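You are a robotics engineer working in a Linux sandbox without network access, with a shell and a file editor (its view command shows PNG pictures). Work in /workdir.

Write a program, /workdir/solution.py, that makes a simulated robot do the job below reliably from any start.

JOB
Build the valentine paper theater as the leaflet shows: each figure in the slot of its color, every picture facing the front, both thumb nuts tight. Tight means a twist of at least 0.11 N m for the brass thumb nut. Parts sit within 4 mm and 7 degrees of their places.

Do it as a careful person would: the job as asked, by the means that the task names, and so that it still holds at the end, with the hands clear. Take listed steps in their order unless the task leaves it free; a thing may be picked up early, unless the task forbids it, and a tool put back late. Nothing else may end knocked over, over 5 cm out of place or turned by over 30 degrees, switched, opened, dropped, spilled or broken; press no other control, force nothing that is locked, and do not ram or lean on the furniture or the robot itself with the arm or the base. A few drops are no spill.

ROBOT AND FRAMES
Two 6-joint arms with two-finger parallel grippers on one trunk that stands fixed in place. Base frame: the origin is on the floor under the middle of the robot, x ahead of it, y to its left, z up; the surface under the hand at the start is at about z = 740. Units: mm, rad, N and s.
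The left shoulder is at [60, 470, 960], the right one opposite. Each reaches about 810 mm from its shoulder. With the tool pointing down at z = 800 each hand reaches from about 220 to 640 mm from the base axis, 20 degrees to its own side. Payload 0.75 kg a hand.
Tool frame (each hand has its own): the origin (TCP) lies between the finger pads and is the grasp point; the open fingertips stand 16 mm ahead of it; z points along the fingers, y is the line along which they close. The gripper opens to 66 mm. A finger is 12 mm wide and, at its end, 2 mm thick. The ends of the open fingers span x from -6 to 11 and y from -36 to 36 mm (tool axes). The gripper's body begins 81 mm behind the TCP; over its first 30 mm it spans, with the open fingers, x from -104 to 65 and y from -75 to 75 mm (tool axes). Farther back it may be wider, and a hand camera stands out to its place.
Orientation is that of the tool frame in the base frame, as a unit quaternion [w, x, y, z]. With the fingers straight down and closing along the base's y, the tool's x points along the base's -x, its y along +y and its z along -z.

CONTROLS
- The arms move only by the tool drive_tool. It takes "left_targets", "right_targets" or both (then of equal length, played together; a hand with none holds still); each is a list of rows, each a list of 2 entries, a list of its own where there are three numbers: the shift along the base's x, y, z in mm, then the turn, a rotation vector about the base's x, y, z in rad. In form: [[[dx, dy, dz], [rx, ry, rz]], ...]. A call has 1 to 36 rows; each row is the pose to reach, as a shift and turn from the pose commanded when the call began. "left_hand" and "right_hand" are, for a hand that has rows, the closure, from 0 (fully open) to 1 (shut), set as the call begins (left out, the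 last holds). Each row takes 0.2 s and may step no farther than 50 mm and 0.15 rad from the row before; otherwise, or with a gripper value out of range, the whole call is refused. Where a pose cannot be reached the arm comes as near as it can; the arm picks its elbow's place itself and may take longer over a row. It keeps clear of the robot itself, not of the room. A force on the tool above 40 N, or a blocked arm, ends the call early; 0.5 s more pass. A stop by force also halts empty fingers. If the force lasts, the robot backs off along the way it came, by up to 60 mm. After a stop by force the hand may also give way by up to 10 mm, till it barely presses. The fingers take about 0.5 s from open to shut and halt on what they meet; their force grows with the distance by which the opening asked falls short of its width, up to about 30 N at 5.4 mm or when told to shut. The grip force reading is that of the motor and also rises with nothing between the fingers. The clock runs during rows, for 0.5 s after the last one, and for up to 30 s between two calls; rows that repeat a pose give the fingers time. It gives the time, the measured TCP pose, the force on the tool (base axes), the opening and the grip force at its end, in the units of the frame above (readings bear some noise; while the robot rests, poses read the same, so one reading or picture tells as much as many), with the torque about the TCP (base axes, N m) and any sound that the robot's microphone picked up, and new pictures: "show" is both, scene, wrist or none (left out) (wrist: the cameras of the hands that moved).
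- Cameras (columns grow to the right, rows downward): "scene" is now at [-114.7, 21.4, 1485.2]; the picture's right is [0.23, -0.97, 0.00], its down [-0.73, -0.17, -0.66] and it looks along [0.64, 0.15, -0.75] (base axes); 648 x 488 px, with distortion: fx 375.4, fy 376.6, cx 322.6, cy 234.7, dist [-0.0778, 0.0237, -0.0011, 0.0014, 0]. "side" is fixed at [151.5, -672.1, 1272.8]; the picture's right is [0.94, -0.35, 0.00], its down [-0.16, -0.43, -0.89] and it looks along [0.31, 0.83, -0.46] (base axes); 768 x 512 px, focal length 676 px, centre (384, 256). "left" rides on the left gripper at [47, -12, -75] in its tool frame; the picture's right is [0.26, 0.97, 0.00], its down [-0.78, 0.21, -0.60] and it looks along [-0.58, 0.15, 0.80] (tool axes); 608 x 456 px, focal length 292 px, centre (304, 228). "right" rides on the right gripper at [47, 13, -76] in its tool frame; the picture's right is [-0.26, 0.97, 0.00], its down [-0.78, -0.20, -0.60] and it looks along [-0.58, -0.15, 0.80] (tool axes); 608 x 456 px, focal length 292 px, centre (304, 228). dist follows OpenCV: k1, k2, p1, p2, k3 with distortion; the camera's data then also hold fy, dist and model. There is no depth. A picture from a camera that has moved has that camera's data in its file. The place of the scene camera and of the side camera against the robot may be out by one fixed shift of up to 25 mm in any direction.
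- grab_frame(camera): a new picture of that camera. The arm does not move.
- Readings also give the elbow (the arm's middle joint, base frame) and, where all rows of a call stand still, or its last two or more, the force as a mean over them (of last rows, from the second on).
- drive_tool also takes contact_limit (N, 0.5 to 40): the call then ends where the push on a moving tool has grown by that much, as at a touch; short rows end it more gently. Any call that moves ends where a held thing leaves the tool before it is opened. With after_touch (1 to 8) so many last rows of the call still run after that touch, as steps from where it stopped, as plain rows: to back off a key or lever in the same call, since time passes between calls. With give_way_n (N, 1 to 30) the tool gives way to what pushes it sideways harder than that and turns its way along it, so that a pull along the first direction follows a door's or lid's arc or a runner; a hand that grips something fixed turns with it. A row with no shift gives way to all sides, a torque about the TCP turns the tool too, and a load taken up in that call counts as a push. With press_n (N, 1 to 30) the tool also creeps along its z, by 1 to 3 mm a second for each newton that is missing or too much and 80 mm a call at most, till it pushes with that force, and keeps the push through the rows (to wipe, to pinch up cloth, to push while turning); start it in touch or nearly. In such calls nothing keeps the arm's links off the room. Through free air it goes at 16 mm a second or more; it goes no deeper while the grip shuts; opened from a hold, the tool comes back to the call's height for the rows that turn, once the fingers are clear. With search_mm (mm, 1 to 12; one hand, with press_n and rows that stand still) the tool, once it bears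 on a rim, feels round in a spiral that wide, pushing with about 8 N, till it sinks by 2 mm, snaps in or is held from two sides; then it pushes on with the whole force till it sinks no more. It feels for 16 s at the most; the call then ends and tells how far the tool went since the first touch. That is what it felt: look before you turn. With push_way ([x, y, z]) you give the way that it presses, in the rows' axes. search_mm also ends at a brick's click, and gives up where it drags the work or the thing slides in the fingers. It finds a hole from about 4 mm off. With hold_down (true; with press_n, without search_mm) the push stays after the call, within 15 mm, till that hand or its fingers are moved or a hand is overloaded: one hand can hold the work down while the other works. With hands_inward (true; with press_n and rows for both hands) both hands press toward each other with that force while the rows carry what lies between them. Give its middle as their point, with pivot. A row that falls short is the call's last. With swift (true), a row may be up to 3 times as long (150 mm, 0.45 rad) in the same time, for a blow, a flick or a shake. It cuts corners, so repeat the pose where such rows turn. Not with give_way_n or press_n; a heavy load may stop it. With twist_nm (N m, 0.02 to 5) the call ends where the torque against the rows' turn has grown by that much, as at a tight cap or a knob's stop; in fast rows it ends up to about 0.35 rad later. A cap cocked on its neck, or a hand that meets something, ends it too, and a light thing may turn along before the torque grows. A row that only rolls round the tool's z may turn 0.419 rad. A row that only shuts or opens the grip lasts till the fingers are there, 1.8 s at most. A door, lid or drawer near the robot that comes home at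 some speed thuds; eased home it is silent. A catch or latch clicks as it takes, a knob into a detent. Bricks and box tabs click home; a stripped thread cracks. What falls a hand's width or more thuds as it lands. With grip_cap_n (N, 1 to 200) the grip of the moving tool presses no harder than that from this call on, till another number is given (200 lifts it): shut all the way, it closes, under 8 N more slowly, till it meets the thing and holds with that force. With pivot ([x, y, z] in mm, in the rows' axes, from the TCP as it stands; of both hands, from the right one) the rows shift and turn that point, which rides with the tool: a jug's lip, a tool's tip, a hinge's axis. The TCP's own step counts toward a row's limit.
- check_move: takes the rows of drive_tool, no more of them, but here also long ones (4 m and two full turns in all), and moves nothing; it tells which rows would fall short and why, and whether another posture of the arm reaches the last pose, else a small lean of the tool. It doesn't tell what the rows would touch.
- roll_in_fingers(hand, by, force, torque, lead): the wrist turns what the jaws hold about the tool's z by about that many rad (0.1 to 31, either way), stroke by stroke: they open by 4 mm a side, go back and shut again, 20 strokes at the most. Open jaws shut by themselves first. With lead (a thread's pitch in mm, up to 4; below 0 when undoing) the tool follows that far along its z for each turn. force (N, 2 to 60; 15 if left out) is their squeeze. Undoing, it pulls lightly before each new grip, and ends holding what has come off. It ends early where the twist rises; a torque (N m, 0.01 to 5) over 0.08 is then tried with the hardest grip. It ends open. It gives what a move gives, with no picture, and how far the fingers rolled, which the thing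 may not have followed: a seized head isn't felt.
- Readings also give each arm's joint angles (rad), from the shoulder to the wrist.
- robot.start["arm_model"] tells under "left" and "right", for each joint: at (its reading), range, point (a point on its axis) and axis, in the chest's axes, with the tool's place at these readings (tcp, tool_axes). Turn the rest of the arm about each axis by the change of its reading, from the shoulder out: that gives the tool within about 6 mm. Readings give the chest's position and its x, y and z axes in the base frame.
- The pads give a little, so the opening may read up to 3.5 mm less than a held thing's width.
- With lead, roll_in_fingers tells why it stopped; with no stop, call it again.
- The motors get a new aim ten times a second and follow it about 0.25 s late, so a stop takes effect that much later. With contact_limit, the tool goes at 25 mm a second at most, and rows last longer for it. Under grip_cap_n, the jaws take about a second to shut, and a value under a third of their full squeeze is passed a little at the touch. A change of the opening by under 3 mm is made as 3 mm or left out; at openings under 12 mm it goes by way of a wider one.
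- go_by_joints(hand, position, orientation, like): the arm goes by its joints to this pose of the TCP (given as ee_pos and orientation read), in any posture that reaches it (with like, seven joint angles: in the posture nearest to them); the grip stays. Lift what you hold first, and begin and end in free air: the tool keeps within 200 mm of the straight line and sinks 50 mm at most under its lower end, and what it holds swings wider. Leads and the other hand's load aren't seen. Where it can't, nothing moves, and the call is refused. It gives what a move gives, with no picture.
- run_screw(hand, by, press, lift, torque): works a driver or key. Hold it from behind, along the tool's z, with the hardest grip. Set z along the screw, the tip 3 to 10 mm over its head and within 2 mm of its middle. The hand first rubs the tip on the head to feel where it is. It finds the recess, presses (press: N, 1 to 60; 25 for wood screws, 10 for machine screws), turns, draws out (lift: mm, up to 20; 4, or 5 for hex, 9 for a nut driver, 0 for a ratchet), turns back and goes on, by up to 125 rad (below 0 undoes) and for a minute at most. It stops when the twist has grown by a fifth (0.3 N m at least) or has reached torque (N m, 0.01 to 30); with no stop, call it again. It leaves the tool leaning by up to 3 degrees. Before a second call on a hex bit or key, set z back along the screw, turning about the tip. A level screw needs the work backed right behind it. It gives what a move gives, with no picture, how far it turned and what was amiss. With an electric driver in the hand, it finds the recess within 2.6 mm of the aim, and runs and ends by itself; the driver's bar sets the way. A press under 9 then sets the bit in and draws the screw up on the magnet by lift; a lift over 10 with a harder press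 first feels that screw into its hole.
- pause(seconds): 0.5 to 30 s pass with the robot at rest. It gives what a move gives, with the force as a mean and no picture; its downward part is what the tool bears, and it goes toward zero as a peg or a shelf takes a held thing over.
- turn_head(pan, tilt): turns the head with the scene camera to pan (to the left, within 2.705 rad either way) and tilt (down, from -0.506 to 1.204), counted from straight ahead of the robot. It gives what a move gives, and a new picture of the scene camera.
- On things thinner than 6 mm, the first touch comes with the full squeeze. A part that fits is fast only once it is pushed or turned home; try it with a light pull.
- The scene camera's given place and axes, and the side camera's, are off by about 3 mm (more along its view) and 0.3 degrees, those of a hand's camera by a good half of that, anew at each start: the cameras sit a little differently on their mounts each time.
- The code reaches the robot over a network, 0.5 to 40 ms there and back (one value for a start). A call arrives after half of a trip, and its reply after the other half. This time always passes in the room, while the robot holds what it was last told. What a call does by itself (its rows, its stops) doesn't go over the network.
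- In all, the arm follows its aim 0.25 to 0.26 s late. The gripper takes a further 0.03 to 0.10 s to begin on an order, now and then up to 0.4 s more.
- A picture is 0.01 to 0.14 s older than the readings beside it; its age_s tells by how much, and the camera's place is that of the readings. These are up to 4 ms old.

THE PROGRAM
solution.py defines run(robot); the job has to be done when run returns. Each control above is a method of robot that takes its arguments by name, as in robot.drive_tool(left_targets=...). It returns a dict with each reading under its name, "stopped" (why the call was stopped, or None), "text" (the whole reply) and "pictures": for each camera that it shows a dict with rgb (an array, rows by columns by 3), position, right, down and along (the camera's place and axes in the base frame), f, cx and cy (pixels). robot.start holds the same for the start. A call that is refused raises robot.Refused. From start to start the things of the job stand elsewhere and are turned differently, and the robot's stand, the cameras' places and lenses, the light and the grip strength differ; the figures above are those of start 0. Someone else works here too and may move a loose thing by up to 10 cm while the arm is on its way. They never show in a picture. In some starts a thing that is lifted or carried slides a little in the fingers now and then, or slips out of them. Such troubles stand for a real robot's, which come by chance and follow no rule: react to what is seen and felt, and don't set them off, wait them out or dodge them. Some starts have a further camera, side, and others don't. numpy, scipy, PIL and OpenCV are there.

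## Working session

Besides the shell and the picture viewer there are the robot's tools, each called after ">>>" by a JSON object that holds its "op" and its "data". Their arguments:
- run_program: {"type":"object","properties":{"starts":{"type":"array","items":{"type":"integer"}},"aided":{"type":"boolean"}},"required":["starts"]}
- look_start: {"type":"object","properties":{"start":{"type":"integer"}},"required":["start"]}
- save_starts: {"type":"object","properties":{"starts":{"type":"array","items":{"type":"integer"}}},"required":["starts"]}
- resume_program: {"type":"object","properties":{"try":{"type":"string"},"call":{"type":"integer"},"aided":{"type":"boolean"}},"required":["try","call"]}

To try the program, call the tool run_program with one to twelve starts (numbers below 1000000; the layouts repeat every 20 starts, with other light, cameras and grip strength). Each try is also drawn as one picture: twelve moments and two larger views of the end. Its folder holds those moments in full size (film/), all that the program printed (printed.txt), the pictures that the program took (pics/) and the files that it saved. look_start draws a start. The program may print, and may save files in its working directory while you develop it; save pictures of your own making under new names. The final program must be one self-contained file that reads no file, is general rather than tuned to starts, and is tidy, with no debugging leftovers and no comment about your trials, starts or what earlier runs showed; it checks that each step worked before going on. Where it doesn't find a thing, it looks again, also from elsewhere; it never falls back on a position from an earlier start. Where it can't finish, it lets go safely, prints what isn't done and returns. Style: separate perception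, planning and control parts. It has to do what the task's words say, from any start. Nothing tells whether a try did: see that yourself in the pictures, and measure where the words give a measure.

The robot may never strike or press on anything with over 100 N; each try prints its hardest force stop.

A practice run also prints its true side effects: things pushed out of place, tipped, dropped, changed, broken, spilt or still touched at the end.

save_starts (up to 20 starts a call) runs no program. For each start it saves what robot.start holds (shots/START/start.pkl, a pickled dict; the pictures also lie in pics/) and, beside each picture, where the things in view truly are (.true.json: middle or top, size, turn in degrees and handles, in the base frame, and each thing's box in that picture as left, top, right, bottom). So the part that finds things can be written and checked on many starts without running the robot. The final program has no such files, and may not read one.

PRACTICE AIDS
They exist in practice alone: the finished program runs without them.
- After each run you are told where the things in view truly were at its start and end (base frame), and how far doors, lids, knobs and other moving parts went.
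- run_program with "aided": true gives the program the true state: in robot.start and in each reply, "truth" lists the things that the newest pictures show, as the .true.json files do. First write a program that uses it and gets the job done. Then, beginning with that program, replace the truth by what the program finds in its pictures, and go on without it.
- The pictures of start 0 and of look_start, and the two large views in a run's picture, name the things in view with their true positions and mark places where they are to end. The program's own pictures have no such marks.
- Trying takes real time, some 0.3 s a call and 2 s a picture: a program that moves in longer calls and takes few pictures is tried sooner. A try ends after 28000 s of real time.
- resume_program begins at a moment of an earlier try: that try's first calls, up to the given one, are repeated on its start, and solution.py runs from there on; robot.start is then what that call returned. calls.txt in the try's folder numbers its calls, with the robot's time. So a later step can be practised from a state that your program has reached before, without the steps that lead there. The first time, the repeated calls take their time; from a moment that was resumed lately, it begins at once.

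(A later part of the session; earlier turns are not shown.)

```bash
cd /workdir; cat src/i_jobs.py
```

```text
# ============================================================================
# Planning: the leaflet's steps, the grips for them, and where the stage stands
# ============================================================================

PAD = np.array([3.0, 0.0, 8.0])
APPROACH, HOVER = 40.0, 12.0

Grip = namedtuple("Grip", "arm tool cost sweep lying", defaults=[0.0, False])
Solid = namedtuple("Solid", "shape pose")


def grip_at(point, rotation):
    """The tool pose that has the middle of its pads at this point."""
    return pose(point, rotation) @ pose(-PAD)


def grip_over(point, rotation, floor):
    """The same, drawn back along the fingers until their tips end at this height."""
    tool = grip_at(point, rotation)
    lowest = apply(tool, [(-3, 0, 16.7), (8.6, 0, 16.7)])[:, 2].min()
    return tool @ pose(EZ * (floor - lowest) / rotation[2, 2])


def askew(tool, degrees):
    """The pose turned about its pads, out of the plane of what they hold."""
    return tool @ pose(PAD, turn(EX * degrees * DEG)) @ pose(-PAD)


def from_side(side, degrees):
    """Closing along x, leaning in from the arm's side."""
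    return leaning(-side * np.pi / 2, degrees * DEG, -side * np.pi / 2)


def from_front(degrees):
    """Closing along y, leaning away from the robot."""
    return leaning(0, degrees * DEG, 0)


def card_grips(arm, spots, flipped):
    """By its faces, at one of these spots: how far toward the arm, how high, and what that costs."""
    return [Grip(arm, grip_at((0, arm.side * offset, height), from_side(arm.side, tilt) @ turn(EZ * np.pi * flip)),
                 ((tilt - 30) / 25) ** 2 + cost + 0.2 * (flip != flipped))
            for tilt in (22, 30, 38, 42, 46, 54, 62, 70) for offset, height, cost in spots for flip in (0, 1)]


def wall_grips(arm):
    return [Grip(arm, inverse(wall_pose(arm.side, 0, 0, 0)) @ grip_at((-offset, 0, 108), from_front(tilt)),
                 ((tilt - 25) / 25) ** 2 + (offset / 40) ** 2) for tilt in range(15, 66, 10) for offset in (0, 20, 36)]


def roof_grips(arm):
    """By the ends of its block."""
    return [Grip(arm, grip_over((0, 0, 15), from_front(tilt), ROOF_PLATE + 1.5), ((tilt - 20) / 25) ** 2)
            for tilt in range(10, 61, 10)]


def nut_grips(arm):
    """A leaning hand turns the nut by sweeping round it, so far to either side."""
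    return [Grip(arm, grip_over((0, 0, 8), leaning(bearing, tilt * DEG, bearing), 2.5),
                 (tilt / 22) ** 2 + (tilt / 32) ** 6 + 25 / sweep, sweep * DEG)
            for bearing in -arm.side * np.arange(18, 80, 18) * DEG for tilt in range(0, 49, 8)
            for sweep in ((72, 54, 36) if tilt else (144,))]


def lying_grip(arm, lean, back=False, rolled=False):
    """By the edges of the bush where it has fallen, the fingertips on the ground and leaning toward its foot."""
    rotation = from_front(90 - lean) @ turn(EZ * np.pi * rolled)
    tip = np.linspace((-1.5, 0, 16.7), (8.6, 0, 16.7), 11) @ rotation.T
    deepest = tip[:, 0].max()
    tool = pose((CARD - deepest, 0, BUSH_MIDDLE - tip[tip[:, 0] > deepest - 1.5, 2].mean()), rotation)
    return Grip(arm, turned(tool, EZ * np.pi * back, (0, 0, 0)), (lean / 45) ** 2, lying=True)


def bush_grips(arm):
    """In front of the red flat there is no room for a hand across the card, so it is taken by its edges."""
    return [Grip(arm, pose((0, 0, 18.5), from_front(tilt)) @ pose((-3, 0, -11)), ((tilt - 50) / 15) ** 2)
            for tilt in (45, 50, 55, 60)] + [lying_grip(arm, lean) for lean in (33, 38)]


def stage_grips(arm, name, standing):
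    """The stage is pulled by the front edge of a wall, or before that by the rim beside the wall's slot."""
    side = SIDES[name]
    if name + " wall" in standing:
        front = -43 if "red flat" in standing else -40
        return [Grip(arm, grip_at((front, side * WALL_APART, height), from_front(tilt)),
                     ((tilt - 50) / 25) ** 2 + height / 200)
                for tilt in (40, 50, 60) for height in (25, 45)]
    return [Grip(arm, grip_over((x, side * 80.1, -2), from_front(tilt), -6), ((tilt - 20) / 25) ** 2 + (x / 40) ** 2)
            for tilt in (10, 20, 30, 40, 48) for x in (2, -14)]


class Job:
    """One part, its seat on the stage, and the grips that can take it there.

    depth: how far it goes down from where it enters. widths: the fingers' opening round it, on it and when they let go.
    play: how far, in mm and degrees, it may sit off. turns: in how many turns about the vertical it looks the same.
    drop: how far over its seat it may be let go. thread: the part of the depth that it has to be screwed down.
    """

    def __init__(self, stage, part, seat, depth, grips, widths, play, facing=EX, host=None, turns=1, drop=0, thread=0):
        self.part, self.seat, self.depth, self.grips, self.play, self.facing = part, seat, depth, grips, play, facing
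        self.turns, self.drop, self.thread = turns, drop, thread
        self.open, self.shut, self.loose = widths
        self.base, self.seat_on_base = (host.part, inverse(host.seat) @ seat) if host else (stage, seat)
        self.stand, self.may_lie = part.pose, any(grip.lying for grip in grips)
        self.fits, self.picks = {}, {}

    def lies(self):
        return self.may_lie and self.part.pose[2, 2] < 0.9

    def seat_pose(self):
        return self.base.pose @ self.seat_on_base

    def doubt(self):
        """How far off the part may have come to rest. The grooves hide a flat's ends, and hold them."""
        return Doubt(self.part, (2, 0, 12) if self.drop else (2, 2, 4), 3)

    def sits(self):
        shift, angle = apart(self.seat_pose(), self.part.pose)
        return shift < 3 and angle < 5 * DEG

    def tools(self, grip):
        """The poses of the hand at the seat, on the stage."""
        angles = sorted({-grip.sweep, 0.0, grip.sweep}, key=abs)
        return [self.seat @ pose(rotation=turn(EZ * angle)) @ grip.tool for angle in angles]


def leaflet(world):
    """The jobs in the leaflet's order."""
    arms, jobs = world.arms, {}
    card_play = (0.2, 0.2, 0.1), (0.3, 1.5, 0.5)

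    def add(name, *details, **more):
        jobs[name] = Job(world.stage, world.parts[name], *details, **more)

    def beside(stand):
        return arms["left" if stand[1] > 0 else "right"]

    for name, (slot, _) in FIGURE_SLOTS.items():
        top = world.parts[name].shape.boxes[0, 1, 2]
        grips = card_grips(beside(CUT_OUTS[name][0]), [(0, top - 13, 0), (0, top - 5, 0.4)], False)
        add(name, pose((*slot, -TAB)), TAB, grips, (20, 1.8, 14), card_play)
    for name, side in SIDES.items():
        add(name + " wall", wall_pose(side, WALL_MIDDLE, WALL_APART, 0), WALL_TAB, wall_grips(arms[name]), (30, 11, 26),
            ((0.2, 0.2, 0.1), (0.15, 0.1, 0.2)), facing=EY)
    for name, (stand, groove, *_) in FLATS.items():
        spots = [(offset, FLAT_HEIGHT - 6, (offset / 60) ** 2) for offset in (0, 20, 40, 55)]
        grips = card_grips(beside(stand), spots, True)
        add(name, pose((WALL_MIDDLE + groove, 0, 0)), WALL_HEIGHT, grips, (22, 1.8, 12), ((0.3, 0.4, 0.3), 0.15),
            facing=unit((1, np.sign(stand[1]), 0)), drop=30)
    add("roof", pose((WALL_MIDDLE, 0, WALL_HEIGHT)), STUD_HEIGHT, roof_grips(arms["left"]) + roof_grips(arms["right"]),
        (64, 43, 58), ((1, 1, 0.2), (0.1, 0.2, 0.7)), facing=unit((0, 1, 1)), turns=2)
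    for name, side in SIDES.items():
        add(name + " nut", pose((WALL_MIDDLE, side * STUD_APART, WALL_HEIGHT + ROOF_PLATE)), STUD_HEIGHT - ROOF_PLATE,
            nut_grips(arms[name]), (42, 23, 38), ((0.2, 0.2, 0.5), 0), turns=20, thread=6)
    add("bush", pose((*BUSH_SLOT, -TAB)), TAB, bush_grips(arms["right"]), (66, 56.4, 64), card_play, facing=EY)
    add("heart", jobs["roof"].seat @ pose(EZ * (ROOF_HEIGHT - TAB)), TAB, card_grips(arms["left"], [(9, 46, 0)], True),
        (20, 1.8, 14), card_play, host=jobs["roof"])
    return list(jobs.values())


def cheapest(options, terms):
    """The least cost and its option; `terms` yields the parts of an option's cost, the quickest to work out first."""
    best = (np.inf, None)
    for option in options:
        total = 0.0
        for term in terms(option):
            total += term
            if total >= best[0]:
                break
        else:
            best = (total, option)
    return best


def pinch_cost(clear):
    return max(0.0, 6 / (clear + 3) - 0.4) if clear > 0 else np.inf


def stretch_cost(spare):
    return max(0.0, 1 - spare / 30) if spare > 0 else np.inf


def approach_poses(tool):
    """The poses of a hand that takes a part: at it, on the way in, and lifted."""
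    return tool, tool @ pose(-EZ * APPROACH / 2), tool @ pose(-EZ * APPROACH), shifted(tool, EZ * 25)


def spots(places):
    """Poses on the mat as points: x, y and the turn as an arc in mm."""
    return np.array([(*place[:2, 3], 100 * heading(place)) for place in places])


class Planner:
    DRAG_COST = 1.2
    ROOF_REST = pose((BATTEN[0] - 50, 0, BOARD_TOP))
    RIM = np.array([point for point in skin([(z, -58, 58, -86, 86) for z in (-10, 0)], 5)
                    if (abs(point[:2]) == (58, 86)).any()])

    def __init__(self, world):
        self.world, self.jobs = world, leaflet(world)
        places = [pose((x, y, STAGE_TOP), turn(EZ * yaw * DEG))
                  for yaw in range(-50, 51, 10) for y in range(-65, 66, 13) for x in range(-17, 44, 12)]
        self.places = [place for place in places if self.stands_free(place, [world.board])]
        self.roof = next(job for job in self.jobs if job.part.name == "roof")
        self.table, self.theaters, self.stands = {}, {}, Solid(Shape(), world.board.pose)
        self.stands.shape.boxes = world.board.shape.boxes[1:]
        self.drags = np.array([self.drag_costs(place) for place in self.places]) * (1 - np.eye(len(self.places)))

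    def drag_costs(self, stage):
        """The cost of pulling the stage from this pose to each of the places. Turning it strains the grip most."""
        away = spots(self.places) - spots([stage])
        return self.DRAG_COST + np.linalg.norm(away[:, :2], axis=1) / 300 + np.abs(away[:, 2]) / 90

    def forget(self):
        """Drop what was worked out for loose parts where they lay."""
        for job in self.jobs:
            if job.turns > 1 or job.may_lie:
                job.picks.clear()
                self.table.pop(job, None)

    def built(self, job, stage):
        """What stands on the stage before this job, as one solid."""
        if job not in self.theaters:
            self.theaters[job] = shape = Shape()
            earlier = self.jobs[:self.jobs.index(job)] if job else self.jobs
            corners = [apply(one.seat, box) for one in earlier for box in one.part.shape.boxes]
            shape.boxes = np.sort(corners + [np.zeros((2, 3))], axis=1)
        return [Solid(self.theaters[job], stage), Solid(self.world.stage.shape, stage)]

    def waiting(self, job):
        """What stands round the stage while this job's part is in the hand."""
        later = self.jobs[self.jobs.index(job) + 1:] if job else []
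        return [self.world.table, self.world.board] + [one.part for one in later if one.part not in self.world.unplaced]

    def fit(self, job, grip):
        """The cost of the hand's closeness to the theater, and how far over its seat the part has to be let go."""
        if id(grip) not in job.fits:
            stage = pose(STAGE_HOME)
            tools, theater = [stage @ tool for tool in job.tools(grip)], self.built(job, stage)
            clear = {drop: clearance(grip.arm, [shifted(tool, EZ * drop) for tool in tools], job.loose, theater)
                     for drop in ([3] if grip.lying else range(0, job.drop + 1, 5))}
            job.fits[id(grip)] = min((pinch_cost(clear[drop]) + drop / 20, drop) for drop in clear)
        return job.fits[id(grip)]

    def access_cost(self, job, grip, tool):
        """The cost of taking or leaving a part with the hand at this pose, whatever the stage's place."""
        poses = approach_poses(tool)
        cost = stretch_cost(min(spare_reach(grip.arm, one) for one in poses))
        if not np.isfinite(cost):
            return cost
        clear = clearance(grip.arm, poses[:3], job.open, self.waiting(job), BOARD_TOP + 12)
        if grip.lying and clear > -1:
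            clear = min(clear, clearance(grip.arm, poses[:2], job.open, [self.stands])) + 1
        return cost + pinch_cost(clear)

    def theater_cost(self, job, grip, tool, stage):
        """What the theater at this pose adds to that."""
        return pinch_cost(clearance(grip.arm, approach_poses(tool), job.open, self.built(job, stage)) - 3)

    def pick(self, job, grip, stage):
        """The cost of taking the part with this grip: which of its like turns is taken, and how askew."""
        def terms(option):
            like, skew = option
            yield (skew / 9) ** 2
            tool = job.part.pose @ pose(rotation=turn(EZ * like)) @ askew(grip.tool, skew)
            if (id(grip), option) not in job.picks:
                rolls = abs(grip.arm.joints_to_reach(tool)[[3, 5]]).sum()
                job.picks[id(grip), option] = self.access_cost(job, grip, tool) + (job.turns > 1) * rolls / 20
            yield job.picks[id(grip), option]
            yield self.theater_cost(job, grip, tool, stage)

        if job.part.parent is not None:
            return 0.0, (0.0, 0)
        if grip.lying != job.lies():
            return np.inf, None
        likes = 2 * np.pi * np.arange(job.turns) / job.turns
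        skews = sorted(range(-16, 17, 2), key=abs) if job.drop else [0]
        options = [(like, skew) for like in likes for skew in skews]
        if job.turns > 1:
            options.sort(key=lambda option: job.picks.get((id(grip), option), 0))
        return cheapest(options, terms)

    def choose(self, job, stage, margin=0.0):
        """The least cost of a job with the stage at this pose, and the grip for it."""
        def terms(grip):
            yield grip.cost
            tools = [stage @ tool for tool in job.tools(grip)]
            yield np.inf if min(wrist_spare(grip.arm, tool) for tool in tools) < margin else 0
            cost, drop = self.fit(job, grip)
            yield cost
            if grip.sweep and abs(grip.arm.joints_to_reach(tools[0])[5]) + grip.sweep > JOINT_HIGH[5] - 0.2:
                yield np.inf
            yield stretch_cost(min(spare_reach(grip.arm, shifted(tool, EZ * height))
                                   for tool in tools for height in (drop, job.depth + HOVER)) - margin)
            yield self.pick(job, grip, stage)[0]
            tools = [shifted(tool, EZ * drop) for tool in tools]
            yield pinch_cost(clearance(grip.arm, tools, job.loose, self.waiting(job)) - margin / 2)

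        return cheapest(sorted(job.grips, key=lambda grip: grip.cost), terms)

    def stands_free(self, stage, others, margin=5.5):
        return room(apply(stage, self.RIM), others, margin + 1) > margin

    def loose(self, job):
        """The parts that lie on the mat until this job is done."""
        return [one.part for one in self.jobs[self.jobs.index(job):]
                if one.turns > 1 and one.part.parent is None and one.part not in self.world.unplaced]

    def outlook(self, job, roof=None):
        """For this job and each later one, the least cost of all from there on with the stage at each of the places."""
        ahead, result = np.zeros(len(self.places)), [np.zeros(len(self.places))]
        for one in self.jobs[self.jobs.index(job):][::-1]:
            if one not in self.table:
                standing = [later.part for later in self.jobs[self.jobs.index(one):] if later.turns == 1]
                self.table[one] = np.array([self.choose(one, place, 4)[0] if self.stands_free(place, standing)
                                            else np.inf for place in self.places])
            others = [roof if roof and part.shape is roof.shape else part for part in self.loose(one)]
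            free = np.array([self.stands_free(place, others) for place in self.places])
            own = np.where(free, np.minimum(self.table[one], 30), 60)
            ahead = own + (ahead + self.drags).min(1)
            result.insert(0, ahead)
        return result

    def cost_of_staying(self, job, outlook):
        """The least cost of all from this job on, if it is done with the stage where it is."""
        so_far, least, drags = 0.0, np.inf, self.drag_costs(self.world.stage.pose)
        for one, later in zip(self.jobs[self.jobs.index(job):], outlook[1:]):
            so_far += self.choose(one, self.world.stage.pose)[0]
            least = min(least, so_far + (later + drags).min())
            if so_far > least:
                break
        return min(least, so_far)

    def round_stage(self, job):
        """What stands round the stage before this job."""
        return self.waiting(job)[1:] + ([job.part] if job and job.part.parent is None else [])

    def ways(self, job, goals):
        """For each goal to which the stage can slide before this job: the poses at which its way there bends."""
        around = self.round_stage(job)
        nodes = [self.world.stage.pose] + goals + [place for place in self.places if self.stands_free(place, around)]
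        points, lengths = spots(nodes), np.zeros((len(nodes),) * 2)
        for a, b in cKDTree(points).query_pairs(23):
            clear = room(apply(between(nodes[a], nodes[b], 0.5), self.RIM), around, 12) + 4 * (a == 0)
            lengths[a, b] = (clear > 2) * (np.linalg.norm(points[a] - points[b]) + 0.1) * (1 + 12 / max(clear, 2))
        before = dijkstra(lengths, directed=False, indices=0, return_predecessors=True)[1]
        for node in range(1, len(goals) + 1):
            way = [node]
            while way[0] > 0:
                way.insert(0, before[way[0]])
            if way[0] == 0:
                yield self.straightened([nodes[k] for k in way], around)

    def straightened(self, way, around):
        if len(way) < 3:
            return way

        def is_wide(start, end):
            gone = [(stage, min(distance(stage, start), distance(stage, end))) for stage in along([start, end])[2:]]
            return all(self.stands_free(stage, around, min(11, 3 + far / 6)) for stage, far in gone)

        end = next((k for k in range(len(way) - 1, 1, -1) if is_wide(way[0], way[k])), 1)
        return way[:1] + self.straightened(way[end:], around)

    def pull(self, job, way):
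        """The least cost of pulling the stage along a way before this job, and the grip for it."""
        path = along(way)

        def terms(grip):
            yield grip.cost
            yield stretch_cost(min(spare_reach(grip.arm, stage @ grip.tool) for stage in path))
            yield pinch_cost(room(hand_points(grip.arm, grip.tool, 22), self.built(job, pose())[:1], 3) + 5)
            yield pinch_cost(clearance(grip.arm, [stage @ grip.tool for stage in path], 22, self.round_stage(job)) - 2)

        standing = [one.part.name for one in (self.jobs[:self.jobs.index(job)] if job else self.jobs)]
        return cheapest([grip for arm in self.world.arms.values() for name in SIDES
                         for grip in stage_grips(arm, name, standing)], terms)

    def first_pull(self, job, goals):
        """A grip, and as much of the way to the first goal within reach as that grip can go."""
        for way in self.ways(job, goals):
            for end in range(len(way) - 1, 0, -1):
                for place in along(way[end - 1:end + 1], 18)[:0:-1]:
                    cost, grip = self.pull(job, way[:end] + [place])
                    if cost < 4:
                        return grip, way[1:end] + [place]
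        return None

    def better_place(self, job):
        """The pull that should come before this job, if any."""
        if self.choose(job, self.world.stage.pose)[0] < 1 and not self.table:
            return None
        outlook = self.outlook(job)
        staying, moving = self.cost_of_staying(job, outlook), outlook[0] + self.drag_costs(self.world.stage.pose)
        goals = [self.places[k] for k in np.argsort(moving)[:20]
                 if moving[k] < staying and np.isfinite(self.table[job][k])]
        return self.first_pull(job, goals) if goals else None

    def roof_is_in_the_way(self, job):
        roof = self.world.parts["roof"]
        if roof not in self.loose(job) or not self.table or np.linalg.norm((roof.pose - self.ROOF_REST)[:2, 3]) < 5:
            return False
        once_moved = self.outlook(job, Solid(roof.shape, self.ROOF_REST))[0].min()
        return once_moved + self.DRAG_COST < self.outlook(job)[0].min()


class Rescue:
    """Plans the moves by which the fallen bush comes to lie picture up, and so that it can be taken to its slot."""

    def __init__(self, planner, job):
        self.planner, self.job, self.stage = planner, job, planner.world.stage.pose
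        self.arms, self.place = list(planner.world.arms.values()), job.part.pose
        self.back, self.level = self.place[2, 0] > 0, abs(self.place[2, 1]) < 0.2
        self.around = [planner.stands] + planner.built(job, self.stage) + planner.waiting(job)[2:]
        free = [spot for spot in product(range(-125, 0, 20), range(-300, 301, 20), [BOARD_TOP])
                if room(np.array([spot]), self.around, 50) > 40]
        free.sort(key=lambda spot: np.linalg.norm(spot - self.place[:3, 3]))
        self.frames = [pose(spot, turn(EZ * yaw * DEG)) for spot in free[::2][:40] for yaw in range(0, 360, 30)]

    def cost(self, grip, place):
        tool = place @ grip.tool
        cost = self.planner.access_cost(self.job, grip, tool)
        return cost + self.planner.theater_cost(self.job, grip, tool, self.stage) if np.isfinite(cost) else cost

    def onward_cost(self, place, back=False):
        """The cost of taking it at this place with a leaning hand, which can then stand it up."""
        grips = [lying_grip(arm, 45, True) for arm in self.arms] if back else self.job.grips
        return min(self.cost(grip, place) for grip in grips if grip.lying)

    def is_done(self):
        return self.level and not self.back and self.onward_cost(self.place) < 1.5

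    def best_move(self, back, tilts, worst=np.inf):
        """The cheapest grip and a pose to let go at, such that it comes to lie on this face; or None."""
        bush = self.job.part
        grips = [lying_grip(arm, lean, self.back, rolled)
                 for arm in self.arms for lean in range(-45, 46, 15) for rolled in (False, True)]
        taking = [(grip.cost + self.cost(grip, self.place), grip, tilt) for grip in grips for tilt in tilts
                  if (lying(bush, pose(), back, EY * tilt) @ grip.tool)[2, 2] < -0.4]
        landing = [min(worst, 2 * self.onward_cost(lying(bush, frame, back), back)) for frame in self.frames]
        options = [(first + then + np.linalg.norm((frame - self.place)[:2, 3]) / 500 + height / 30,
                    grip, shifted(frame, EZ * height), tilt)
                   for first, grip, tilt in taking if first < 3 for then, frame in zip(landing, self.frames)
                   for height in ((3, 12) if tilt else (0,))]

        def terms(option):
            cost, grip, frame, tilt = option
            yield cost
            yield self.cost(grip, lying(bush, frame, back, EY * tilt))

        best = cheapest(sorted(options, key=lambda option: option[0]), terms)[1]
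        return best and (best[1], lying(bush, best[2], back, EY * best[3]))

    def next_move(self):
        """To let it go on edge so that it falls on its back, or to lay it where a leaning hand can take it."""
        turning = self.level and self.back and self.best_move(False, (-75, 75), 2)
        return turning or self.level and self.best_move(self.back, (0,))

    def drag(self):
        """An arm, its pose with the fingertips on the bush, and a shift away from what the bush lies against."""
        middle, outline = apply(self.place, EZ * BUSH_MIDDLE), load_points(self.job.part, self.place)
        outline[:, 2] = BOARD_TOP + 2
        shift = max(lift(circle((0, 0), 56, 16), 2, 0), key=lambda one: np.sum(
            [room(outline + one * part, self.around, 15) for part in (0.2, 0.6, 1)]) - max(0, -130 - (middle + one)[0]))

        def terms(option):
            arm, tool = option
            tools = [tool, shifted(tool, shift), tool @ pose(-EZ * APPROACH)]
            yield (1 + tool[2, 2]) * 3 + stretch_cost(min(spare_reach(arm, one) for one in tools))
            yield pinch_cost(clearance(arm, tools, 10, self.around) + 2)

        options = [(arm, pose(middle, leaning(bearing * DEG, tilt * DEG, bearing * DEG)) @ pose((-3, 0, -16.7)))
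                   for arm in self.arms for bearing in range(-90, 91, 30) for tilt in (5, 20, 35)]
        best = cheapest(options, terms)[1]
        if best is None:
            raise Trouble("no hand can get at the " + self.job.part.name)
        return (*best, shift)
```

```bash
cd /workdir; cat src/c_kit.py src/d_vision.py
```

```text
# ============================================================================
# The kit: what its parts look like, where the board holds them and where the
# leaflet puts them. The world frame is the board's: x away from the robot,
# y to its left, z the height over the floor.
# ============================================================================

TABLE_TOP, BOARD_TOP, STAGE_TOP = 740.0, 748.0, 764.0
BOARD_SIZE, STAGE_SIZE, ROOF_SIZE = (320, 720), (116, 172), (52, 172)
STAGE_HOME = (41, 0, STAGE_TOP)
CARD, TAB, TAPER = 3.0, 10.0, 1.4
FLAT_WIDTH, FLAT_HEIGHT = 139.0, 118.0
WALL_MIDDLE, WALL_APART, WALL_HEIGHT, WALL_TAB = 4.0, 71.0, 119.0, 12.0
STUD_APART, STUD_HEIGHT = 73.5, 18.0
ROOF_PLATE, ROOF_HEIGHT = 8.0, 20.0
NUT_WIDTH, NUT_HEIGHT, NUT_COLLAR = 24.7, 12.0, 3.0

WHITE, DARK, BRASS = (200, 190, 183), (62, 45, 28), (190, 140, 45)
WOOD, WOOD_SIDE, MAT, TABLE = (195, 158, 110), (165, 128, 88), (110, 125, 160), (170, 135, 100)
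CARD_BACK, CARD_BORDER = (140, 110, 85), (215, 210, 215)

FOOT = [(-11, 15), (-11, 10), (-8, 10), (-8, 0), (8, 0), (8, 10), (11, 10), (11, 15)]
HEART = [(0, 50), (6, 58.5), (12, 61.5), (18, 61), (24.5, 57), (27, 49), (26, 42), (20, 33), (11.5, 24), (14, 15),
         (15, 14), (15, 10), (12, 10), (12, 0)]
FLOWERS = [(16.2, 14.4), (9.8, 13.6), (12.2, 19.2), (12.8, 26.8), (8.2, 22.4), (5.8, 29.2), (3.9, 19.7), (1.4, 18.5),
           (-1, 20.7), (-5.5, 17.7), (-10, 15), (-7.9, 24.6), (-21.5, 20.2), (-21.4, 16.7), (-25.6, 18.7)]

# name: (stand, stand's length, outline, colour of the face, colour of the tab, coloured areas, colour of the back)
CUT_OUTS = {
    "mail box": ((-105, -235), 28, FOOT + mirrored([(2.5, 15), (2.5, 38.5), (9, 38.5), (9, 54), (6, 58)]),
                 CARD_BORDER, (60, 105, 55),
                 [(mirrored([(8.2, 39.3), (8.2, 53.5), (5.5, 57)]), (125, 140, 120)),
                  (mirrored([(1.6, 16), (1.6, 39)]), (160, 110, 95)),
                  (mirrored([(7.5, 12), (6.5, 14.5), (2.5, 16)]), (95, 135, 80))]),
    "lamb": ((-105, 235), 28,
             FOOT + [(5.5, 15), (5.5, 29), (8.8, 29.5), (8.8, 48), (6, 50), (9.5, 54), (8.5, 57), (9.5, 61), (6, 65),
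                     (2, 64), (-3, 67), (-7, 65), (-11, 62), (-9, 57), (-9.5, 54), (-6, 50), (-8.8, 48), (-8.8, 29.5),
                     (-5.5, 29), (-5.5, 15)], CARD_BORDER, (65, 100, 155),
             [(mirrored([(8, 30.5), (7, 41), (8.3, 46), (4.5, 49.3)]), (95, 130, 160)),
              (mirrored([(4.3, 19.5), (4.3, 30)]), (170, 135, 120)),
              (mirrored([(3, 49.8), (8.3, 54), (6, 59)]), (180, 150, 135))]),
    "bear": ((-70, -310), 28,
             FOOT + [(5, 15), (4.5, 28), (9, 29), (9, 38), (12.5, 45), (9, 55), (7, 59), (11, 64), (8, 72), (-1, 73),
                     (-4, 76.5), (-9, 74), (-9, 68), (-11, 64), (-7.5, 59), (-9.5, 55), (-13.5, 45), (-10, 38),
                     (-10, 29), (-6.5, 28), (-6.5, 15)], CARD_BORDER, (115, 55, 85),
             [([(7.5, 30), (7.5, 39), (11.3, 45), (7.5, 55), (-8, 55), (-12, 45), (-8.5, 39), (-8.5, 30)],
               (205, 125, 150)),
              (rectangle((-1, 24), (8, 7)), (190, 95, 110)),
              ([(7, 66), (7, 71), (-2, 72), (-5, 75), (-8.5, 73), (-7.5, 66)], (190, 80, 110))]),
    "puppy": ((-70, 310), 28,
              FOOT + [(7.5, 16), (7.5, 28), (11.5, 35), (12, 52), (9, 60), (7, 62), (9, 70), (5, 78), (0, 79.5),
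                      (-7, 77), (-10.5, 70), (-9.5, 61), (-13.5, 54), (-12, 46), (-13.5, 40), (-11, 32), (-8, 28),
                      (-8.5, 16)],
              CARD_BORDER, (75, 70, 80),
              [([(6.5, 29.5), (10.5, 36), (10.7, 52), (8, 59.5), (-8, 60), (-12.3, 53), (-9, 45), (-8.5, 30)],
                (135, 130, 135)),
               (rectangle((-0.5, 21), (13, 16)), (70, 62, 72)),
               ([(6, 62), (7.5, 70), (4, 77), (-6, 76.5), (-9.3, 69), (-8, 62)], (125, 105, 100))]),
    "heart": ((-70, 155), 36, mirrored(HEART), (175, 150, 95), (115, 108, 100),
              [(mirrored([(0, 48.5), (7, 56), (14, 58.5), (21, 56), (24, 49), (23.5, 44), (18, 36), (0, 16)]),
                (160, 50, 70))]),
    "bush": ((-70, -155), 42,
             [(-27.4, 10), (-15, 10), (-15, 0), (15, 0), (15, 10)] + arc((19, 16), 10, -37, 100)
             + arc((7, 22), 11, 21, 137) + arc((-8, 21), 11, 51, 165) + arc((-20, 15), 9, 81, 214),
             (60, 100, 68), (115, 108, 100), [(circle(centre, 5.1, 10), (150, 135, 65)) for centre in FLOWERS],
             (165, 155, 142)),
}

# name: (place on the stage, colour round the slot)
FIGURE_SLOTS = {"mail box": ((-20, 43), (85, 145, 80)), "lamb": ((28, -2), (90, 130, 190)),
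                "bear": ((4, 20), (210, 110, 150)), "puppy": ((4, -20), (110, 98, 98))}
BUSH_SLOT, BUSH_MIDDLE = (-48.3, -30), 15.4

# name: (stand, groove in the walls, colour, half of the window)
FLATS = {"blue flat": ((130, -272), 36, (120, 160, 205), []),
         "green flat": ((30, 272), 12, (105, 140, 95), [(46, 6), (46, 52), (43, 65), (36, 76), (24, 83.5), (0, 86)]),
         "pink flat": ((30, -272), -12, (215, 145, 180), [(51, 6), (51, 55), (44, 78), (35, 86), (18, 93), (0, 95)]),
         "red flat": ((130, 272), -36, (160, 55, 65),
                      [(57.5, 6), (58.5, 40), (56, 65), (46, 87), (30, 99), (0, 103.5)])}
WALL_STAND = (75, 148)
BATTEN = (-100, 45)


def table_shape():
    shape = Shape().face(lift(rectangle((100, 0), (700, 1500)), 2, TABLE_TOP), TABLE, edges=False)
    leaflet = [((190, -320, TABLE_TOP), (450, 320, 850)), ((220, -320, TABLE_TOP), (450, 320, 1050))]
    shape.boxes += [((-250, -750, 700), (450, 750, TABLE_TOP))] + leaflet
    return shape.finish()


def board_shape():
    shape = Shape().box((0, 0), BOARD_SIZE, TABLE_TOP, BOARD_TOP, WOOD_SIDE, WOOD)
    shape.paint(rectangle((0, 0), np.subtract(BOARD_SIZE, 2)), BOARD_TOP, MAT)
    stands = [(stand, (19, length), 761.7, (3.6, length - 11.4)) for stand, length, *_ in CUT_OUTS.values()]
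    stands += [(stand, (19, 150.6), 764.7, (3.8, 139.6)) for stand, *_ in FLATS.values()]
    for side in (1, -1):
        stands.append((np.multiply(WALL_STAND, (1, side)), (72, 22), 762.8, (60.6, 6.5)))
        shape.box(np.multiply(BATTEN, (1, side)), (40, 10), BOARD_TOP, BOARD_TOP + 8, WOOD_SIDE, WOOD)
    for centre, size, top, slot in stands:
        shape.box(centre, size, BOARD_TOP, top, WOOD_SIDE, WOOD).paint(rectangle(centre, slot), top, DARK)
    return shape.finish()


def stage_shape():
    """Its origin is the middle of its top."""
    shape = Shape().box((0, 0), STAGE_SIZE, BOARD_TOP - STAGE_TOP, 0, (150, 110, 70), (200, 165, 115))
    shape.paint(rectangle((0, -8), (STAGE_SIZE[1], 16)), -STAGE_SIZE[0] / 2, (200, 85, 115), axis=0, facing=-1)
    for centre, colour in FIGURE_SLOTS.values():
        shape.paint(rectangle(centre, (13, 26)), 0, colour).paint(rectangle(centre, (3.4, 16.5)), 0, DARK, 2)
    for side in (1, -1):
        shape.paint(rectangle((WALL_MIDDLE, side * WALL_APART), (60.5, 6.4)), 0, DARK)
    return shape.paint(rectangle(BUSH_SLOT, (3.4, 30.6)), 0, DARK).finish()


def cut_out_shape(outline, colour, tab_colour, areas, back=CARD_BACK):
    """Its origin is the middle of its tab's tapered end; the picture faces -x."""
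    width = 2 * max(y for y, z in outline if z == 0)
    above_taper = [(y, max(z, TAPER)) for y, z in outline]
    shape = Shape().prism(above_taper, 0, -CARD / 2, CARD / 2, WHITE, colour, back, smooth=True)
    end = lift(rectangle((0, 0), (CARD - TAPER, width - TAPER)), 2, 0)
    root = lift(rectangle((0, 0), (CARD, width)), 2, TAPER)
    for k in range(4):
        shape.face([end[k - 1], end[k], root[k], root[k - 1]], tab_colour)
    for area, area_colour in areas + [(rectangle((0, (TAB + TAPER) / 2), (width, TAB - TAPER)), tab_colour)]:
        shape.paint(area, -CARD / 2, area_colour, axis=0, facing=-1)
    return shape.finish()


def flat_shape(colour, window):
    """Its origin is the middle of its lower edge; the picture faces -x."""
    half = FLAT_WIDTH / 2
    cut = [(0.01, 0), (0.01, 6)] + window if window else []
    outline = mirrored([(0, FLAT_HEIGHT), (half, FLAT_HEIGHT), (half, 0)] + cut)
    shape = Shape().prism(outline, 0, -CARD / 2, CARD / 2, np.multiply(colour, 1.05), colour, CARD_BACK, smooth=True)
    if not window:
        shape.paint(rectangle((0, 10), (FLAT_WIDTH, 20)), -CARD / 2, (105, 145, 95), axis=0, facing=-1)
    return shape.finish(lambda points: (np.abs(points[:, 1]) > half - 0.1) | (points[:, 2] % FLAT_HEIGHT < 0.1))


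def wall_shape():
    """Its origin is the middle of its lower face, the tab hangs below; the grooves face -y."""
    outline = [(48, 6), (-48, 6), (-48, -6)]
    for x in (-36, -12, 12, 36):
        outline += [(x - 1.8, -6), (x - 1.8, -1), (x + 1.8, -1), (x + 1.8, -6)]
    shape = Shape().prism(outline + [(48, -6)], 2, 0, WALL_HEIGHT, WHITE)
    for k, (corners, normal, _, layer) in enumerate(shape.faces):
        if corners[:, 1].max() == -1:
            shape.faces[k] = (corners, normal, np.array([100.0, 92.0, 88.0]), layer)
    shape.box((0, 0), (60, 6), -WALL_TAB, 0, WHITE)
    stud = circle((0, STUD_APART - WALL_APART), 5, 10)
    return shape.prism(stud, 2, WALL_HEIGHT, WALL_HEIGHT + STUD_HEIGHT, BRASS, smooth=True).finish()


def roof_shape():
    """Its origin is the middle of its lower face."""
    shape = Shape().box((0, 0), ROOF_SIZE, 0, ROOF_PLATE, WHITE)
    shape.box((0, 0), (16, 44), ROOF_PLATE, ROOF_HEIGHT, (185, 150, 70), (190, 155, 80))
    for side in (1, -1):
        shape.paint(circle((0, side * STUD_APART), 8, 12), ROOF_PLATE, (90, 85, 85))
    return shape.paint(rectangle((0, 0), (3.5, 24.6)), ROOF_HEIGHT, DARK).finish()


def nut_shape():
    """Its origin is the middle of its lower face."""
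    shape = Shape(shiny=True)
    shape.prism(circle((0, 0), NUT_WIDTH, 20), 2, NUT_COLLAR, NUT_HEIGHT, (150, 110, 40), None, BRASS, smooth=True)
    shape.prism(circle((0, 0), 14, 12), 2, 0, NUT_COLLAR, (120, 88, 32), smooth=True)
    return shape.paint(circle((0, 0), 6.6, 12), NUT_HEIGHT, (60, 45, 25)).finish()


def finger_shape(side):
    """The end of one finger with the jaws shut, in the tool frame."""
    tip = np.array([(-1.53, 0, 16.73), (8.63, 0, 16.73), (8.28, 2.17, 16.73), (-3.01, 2.17, 16.73)])
    base = np.array([(-15.23, 3.71, -22), (-0.3, 3.71, -22), (16.18, 18.67, -22), (-15.23, 18.67, -22)])
    tip, base = ((corners * (1, side, 1))[::side] for corners in (tip, base))
    shape = Shape().face(tip, (30, 30, 30))
    for k in range(4):
        n = (k + 1) % 4
        shape.face([base[k], base[n], tip[n], tip[k]], (30, 30, 30), edges=[False, True, True, True])
    return shape.finish()




# ============================================================================
# Perception: drawing the model into a camera and fitting it to the edges seen
# ============================================================================

OPPONENT = np.array([[0.25, 0.25, 0.25], [0.7, 0.0, -0.7], [-0.45, 0.9, -0.45]], np.float32)


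def given_pose(picture):
    axes = np.array([picture["right"], picture["down"], picture["along"]], float).T
    return pose(picture["position"], turn(turn_vector(axes)))


class View:
    """A picture without lens distortion, and the pose believed for its camera."""

    def __init__(self, picture, camera):
        self.camera, self.pose = camera, camera.pose
        self.f, self.centre = float(picture["f"]), np.array([picture["cx"], picture["cy"]], float) - 0.5
        rgb = np.ascontiguousarray(picture["rgb"])
        if picture.get("dist") is not None:
            lens = np.array([[self.f, 0, self.centre[0]], [0, picture.get("fy", self.f), self.centre[1]], [0, 0, 1]])
            plain = lens.copy()
            plain[1, 1] = self.f
            rgb = cv2.undistort(rgb, lens, np.array(picture["dist"], float), None, plain)
        self.rgb = rgb
        self.height, self.width = rgb.shape[:2]
        self.channels = cv2.GaussianBlur(rgb.astype(np.float32) @ OPPONENT.T, (0, 0), 0.6)
        self.robot = self.robot_mask()

    def robot_mask(self):
        """The large, nearly black areas: fingers and arms."""
        smooth = cv2.blur(self.rgb, (3, 3)).astype(np.float32)
        bright = smooth.max(2)
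        limit = 0.4 * np.percentile(bright, 90)
        dark = (bright < limit) & (smooth[..., 0] - smooth[..., 2] < 0.2 * limit)
        dark = cv2.morphologyEx(dark.astype(np.uint8), cv2.MORPH_OPEN, np.ones((7, 7), np.uint8))
        return cv2.dilate(dark, np.ones((7, 7), np.uint8)) > 0

    def pixels(self, in_camera):
        return self.f * in_camera[..., :2] / np.maximum(in_camera[..., 2:], 1e-3) + self.centre

    def project(self, points):  # dev
        return self.pixels(apply(inverse(self.pose), points))  # dev
  # dev
    def inside(self, pixels, margin=2):
        return ((pixels >= margin) & (pixels < np.array([self.width, self.height]) - 1 - margin)).all(-1)


def look_up(image, pixels):
    index = np.rint(pixels).astype(int)
    return image[np.clip(index[..., 1], 0, image.shape[0] - 1), np.clip(index[..., 0], 0, image.shape[1] - 1)]


def interpolate(image, pixels):
    pixels = pixels.astype(np.float32)
    return cv2.remap(image, pixels[..., 0], pixels[..., 1], cv2.INTER_CUBIC, borderMode=cv2.BORDER_REPLICATE)


def clip_near(corners, near=8.0):
    kept = []
    for a, b in zip(corners, np.roll(corners, -1, 0)):
        if a[2] >= near:
            kept.append(a)
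        if (a[2] >= near) != (b[2] >= near):
            kept.append(a + (b - a) * (near - a[2]) / (b[2] - a[2]))
    return np.array(kept)


class Drawing:
    """The bodies as a camera would see them: at each pixel the number of a face, and its colour."""

    def __init__(self, view, bodies):
        size = np.array([view.width, view.height])
        self.nearness = np.zeros((view.height, view.width), np.float32)
        self.face = np.zeros((view.height, view.width), np.int32)
        self.first = {}
        colours = [np.array([[130.0, 118.0, 110.0]])]
        to_camera = inverse(view.pose)
        for body in bodies:
            shape, frame = body.shape, to_camera @ body.pose
            self.first[body] = first = sum(len(c) for c in colours)
            upward = shape.normals @ body.pose[2, :3]
            colours.append(shape.colours * (0.68 + 0.32 * upward[:, None]))
            corners, normals = apply(frame, shape.corners), shape.normals @ frame[:3, :3].T
            offsets = (normals * corners[shape.starts[:-1]]).sum(1)
            for k in np.flatnonzero(offsets < -1e-3):
                own = corners[shape.starts[k]:shape.starts[k + 1]]
                if own[:, 2].min() < 8:
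                    own = clip_near(own)
                    if len(own) < 3:
                        continue
                outline = view.pixels(own)
                low = np.clip(np.floor(outline.min(0)), 0, size).astype(int)
                high = np.clip(np.ceil(outline.max(0)) + 1, 0, size).astype(int)
                if (high <= low).any():
                    continue
                mask = np.zeros((high - low)[::-1], np.uint8)
                cv2.fillPoly(mask, [np.rint((outline - low) * 16).astype(np.int32)], 1, shift=4)
                plane = normals[k] / offsets[k]
                across, down = ((np.arange(low[i], high[i], dtype=np.float32) - view.centre[i]) / view.f
                                for i in (0, 1))
                near = np.minimum(plane[0] * across + (plane[1] * down + plane[2])[:, None], 1 / own[:, 2].min())
                near *= 1 + 0.002 * shape.faces[k][3]
                window = np.s_[low[1]:high[1], low[0]:high[0]]
                front = (mask > 0) & (near > self.nearness[window])
                self.nearness[window][front] = near[front]
                self.face[window][front] = first + k
        self.colours = np.concatenate(colours)
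        for body in bodies:
            if body.shape.shiny:
                self.take_colours(view, body)

    def take_colours(self, view, body):
        """Brass may look dark olive or nearly white, so its faces take the picture's colour unless that is blue."""
        own = (self.face >= self.first[body]) & (self.face < self.first[body] + len(body.shape.faces)) & ~view.robot
        faces, rgb = self.face[own], view.rgb[own]
        for face in np.flatnonzero(np.bincount(faces) > 5):
            colour = np.median(rgb[faces == face], 0)
            if colour[1] > colour[2]:
                self.colours[face] = colour


class Edges:
    """The visible outline points of some bodies, each with the image edges found near it."""

    CANDIDATES = 4

    def __init__(self, view, drawing, bodies, spacing=3.0):
        self.view = view
        found = [self.visible(drawing, body, spacing) for body in bodies]
        self.body = np.concatenate([np.full(len(f[0]), k) for k, f in enumerate(found)])
        self.index, self.point, self.pixel, self.normal, self.contrast = (np.concatenate(part) for part in zip(*found))
        self.offset, self.strength = np.zeros((2, len(self.pixel), self.CANDIDATES))

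    def visible(self, drawing, body, spacing):
        view, samples = self.view, body.shape.samples
        frame = inverse(view.pose) @ body.pose
        points = apply(frame, samples[:, :3])
        pixel = view.pixels(points)
        index = np.flatnonzero((points[:, 2] > 15) & view.inside(pixel, 4))
        samples, points, pixel = samples[index], points[index], pixel[index]
        inward, tangent = (view.pixels(points + 0.1 * samples[:, k:k + 3] @ frame[:3, :3].T) - pixel for k in (3, 6))
        normal = unit(np.c_[-tangent[:, 1], tangent[:, 0]])
        normal *= -np.sign((normal * inward).sum(1, keepdims=True))
        inner, outer = pixel - 1.3 * normal, pixel + 1.6 * normal
        own, other = look_up(drawing.face, inner), look_up(drawing.face, outer)
        contrast = (drawing.colours[other] - drawing.colours[own]) @ OPPONENT.T
        keep = ((own == drawing.first[body] + samples[:, 9]) & (np.linalg.norm(contrast, axis=1) > 14)
                & (look_up(drawing.nearness, outer) * points[:, 2] < 1.06) & ~look_up(view.robot, pixel))
        keep = np.flatnonzero(keep)
        cells = np.floor(pixel[keep] / spacing).astype(int) @ [1, 4096]
        keep = keep[np.unique(cells, return_index=True)[1]]
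        return index[keep], apply(body.pose, samples[keep, :3]), pixel[keep], normal[keep], contrast[keep]

    def search(self, reach):
        """Along each normal, the strongest colour steps that go the way the model expects."""
        along = np.arange(-np.ceil(reach) - 2, reach + 2.6, 0.5)
        line = self.pixel[:, None] + along[None, :, None] * self.normal[:, None]
        sideways = np.c_[-self.normal[:, 1], self.normal[:, 0]][:, None]
        profile = sum(interpolate(self.view.channels, line + s * sideways) for s in (-1, 0, 1)) / 3
        slope = (profile[:, 2:] - profile[:, :-2])
        size = np.linalg.norm(self.contrast, axis=1)[:, None]
        response = np.einsum("nsc,nc->ns", slope, self.contrast) / size
        match = np.clip(response / (np.linalg.norm(slope, axis=2) + 1e-6), 0, 1)
        usable = self.view.inside(line[:, 1:-1]) & ~look_up(self.view.robot, line[:, 1:-1])
        before, here, after = response[:, :-2], response[:, 1:-1], response[:, 2:]
        peak = (here > before) & (here >= after) & (here > 2.0) & usable[:, 1:-1]
        strength = np.where(peak, np.clip(here / (0.17 * size + 2), 0, 1) ** 2 * match[:, 1:-1] ** 3, 0)
        offset = along[2:-2] + 0.25 * (before - after) / np.minimum(before - 2 * here + after, -1e-6)
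        best = np.argsort(-strength, 1)[:, :self.CANDIDATES]
        self.strength = np.take_along_axis(strength, best, 1)
        self.offset = np.where(self.strength > 0, np.take_along_axis(offset, best, 1), 0)

    def slopes(self):
        """For each point, the pixels that it moves along its normal for each unit of a small motion in the world."""
        points = apply(inverse(self.view.pose), self.point)
        depth = points[:, 2:]
        gradient = np.c_[self.normal, -(self.normal * points[:, :2]).sum(1, keepdims=True) / depth]
        gradient = (gradient * self.view.f / depth) @ self.view.pose[:3, :3].T
        return np.c_[gradient, np.cross(self.point, gradient)]

    def best_guess(self, slopes, reach, count=3000):
        """Of many random values of the unknowns, the one that brings the most points onto image edges."""
        rng = np.random.default_rng(0)
        some = rng.permutation(len(slopes))[:300]
        size, ways = np.linalg.eigh(slopes[some].T @ slopes[some])
        ways = ways.T[size > 0.25 * len(some)]
        effect = (slopes[some] @ ways.T).astype(np.float32)
        offset, strength = self.offset[some].astype(np.float32), self.strength[some].astype(np.float32)
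        values = np.zeros(len(ways))
        for shrink in (1.1, 0.4, 0.15):
            width = max(1.5, reach * shrink / 6)
            scatter = shrink * rng.normal(size=(count, len(ways))) * (np.arange(count) > 0)[:, None]
            trials = (values + scatter).astype(np.float32)
            moved = trials @ effect.T
            score = np.zeros_like(moved)
            for k in range(self.CANDIDATES):
                np.maximum(score, strength[:, k] / (1 + ((offset[:, k] - moved) / width) ** 2), out=score)
            values = trials[np.argmax(score.sum(1) - 0.3 * (trials ** 2).sum(1))]
        return values @ ways, width

    def solve(self, slopes, centre, reach, guess):
        """The likeliest unknowns (a priori normal about `centre`), their information and each point's agreement."""
        values, width = self.best_guess(slopes, reach) if guess else (np.zeros(len(centre)), max(reach / 3, 0.8))
        for width in np.r_[np.geomspace(width, 0.7, 6), 0.7, 0.7]:
            miss = self.offset - (slopes @ values)[:, None]
            share = self.strength * np.exp(-0.5 * (miss / width) ** 2)
            share /= share.sum(1, keepdims=True) + 0.08
            weight = share / (1.4 * width) ** 2
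            information = slopes.T @ (slopes * weight.sum(1, keepdims=True)) + np.eye(len(values))
            values = values + np.linalg.solve(information, slopes.T @ (weight * miss).sum(1) + centre - values)
        return values, information, share.sum(1)
```

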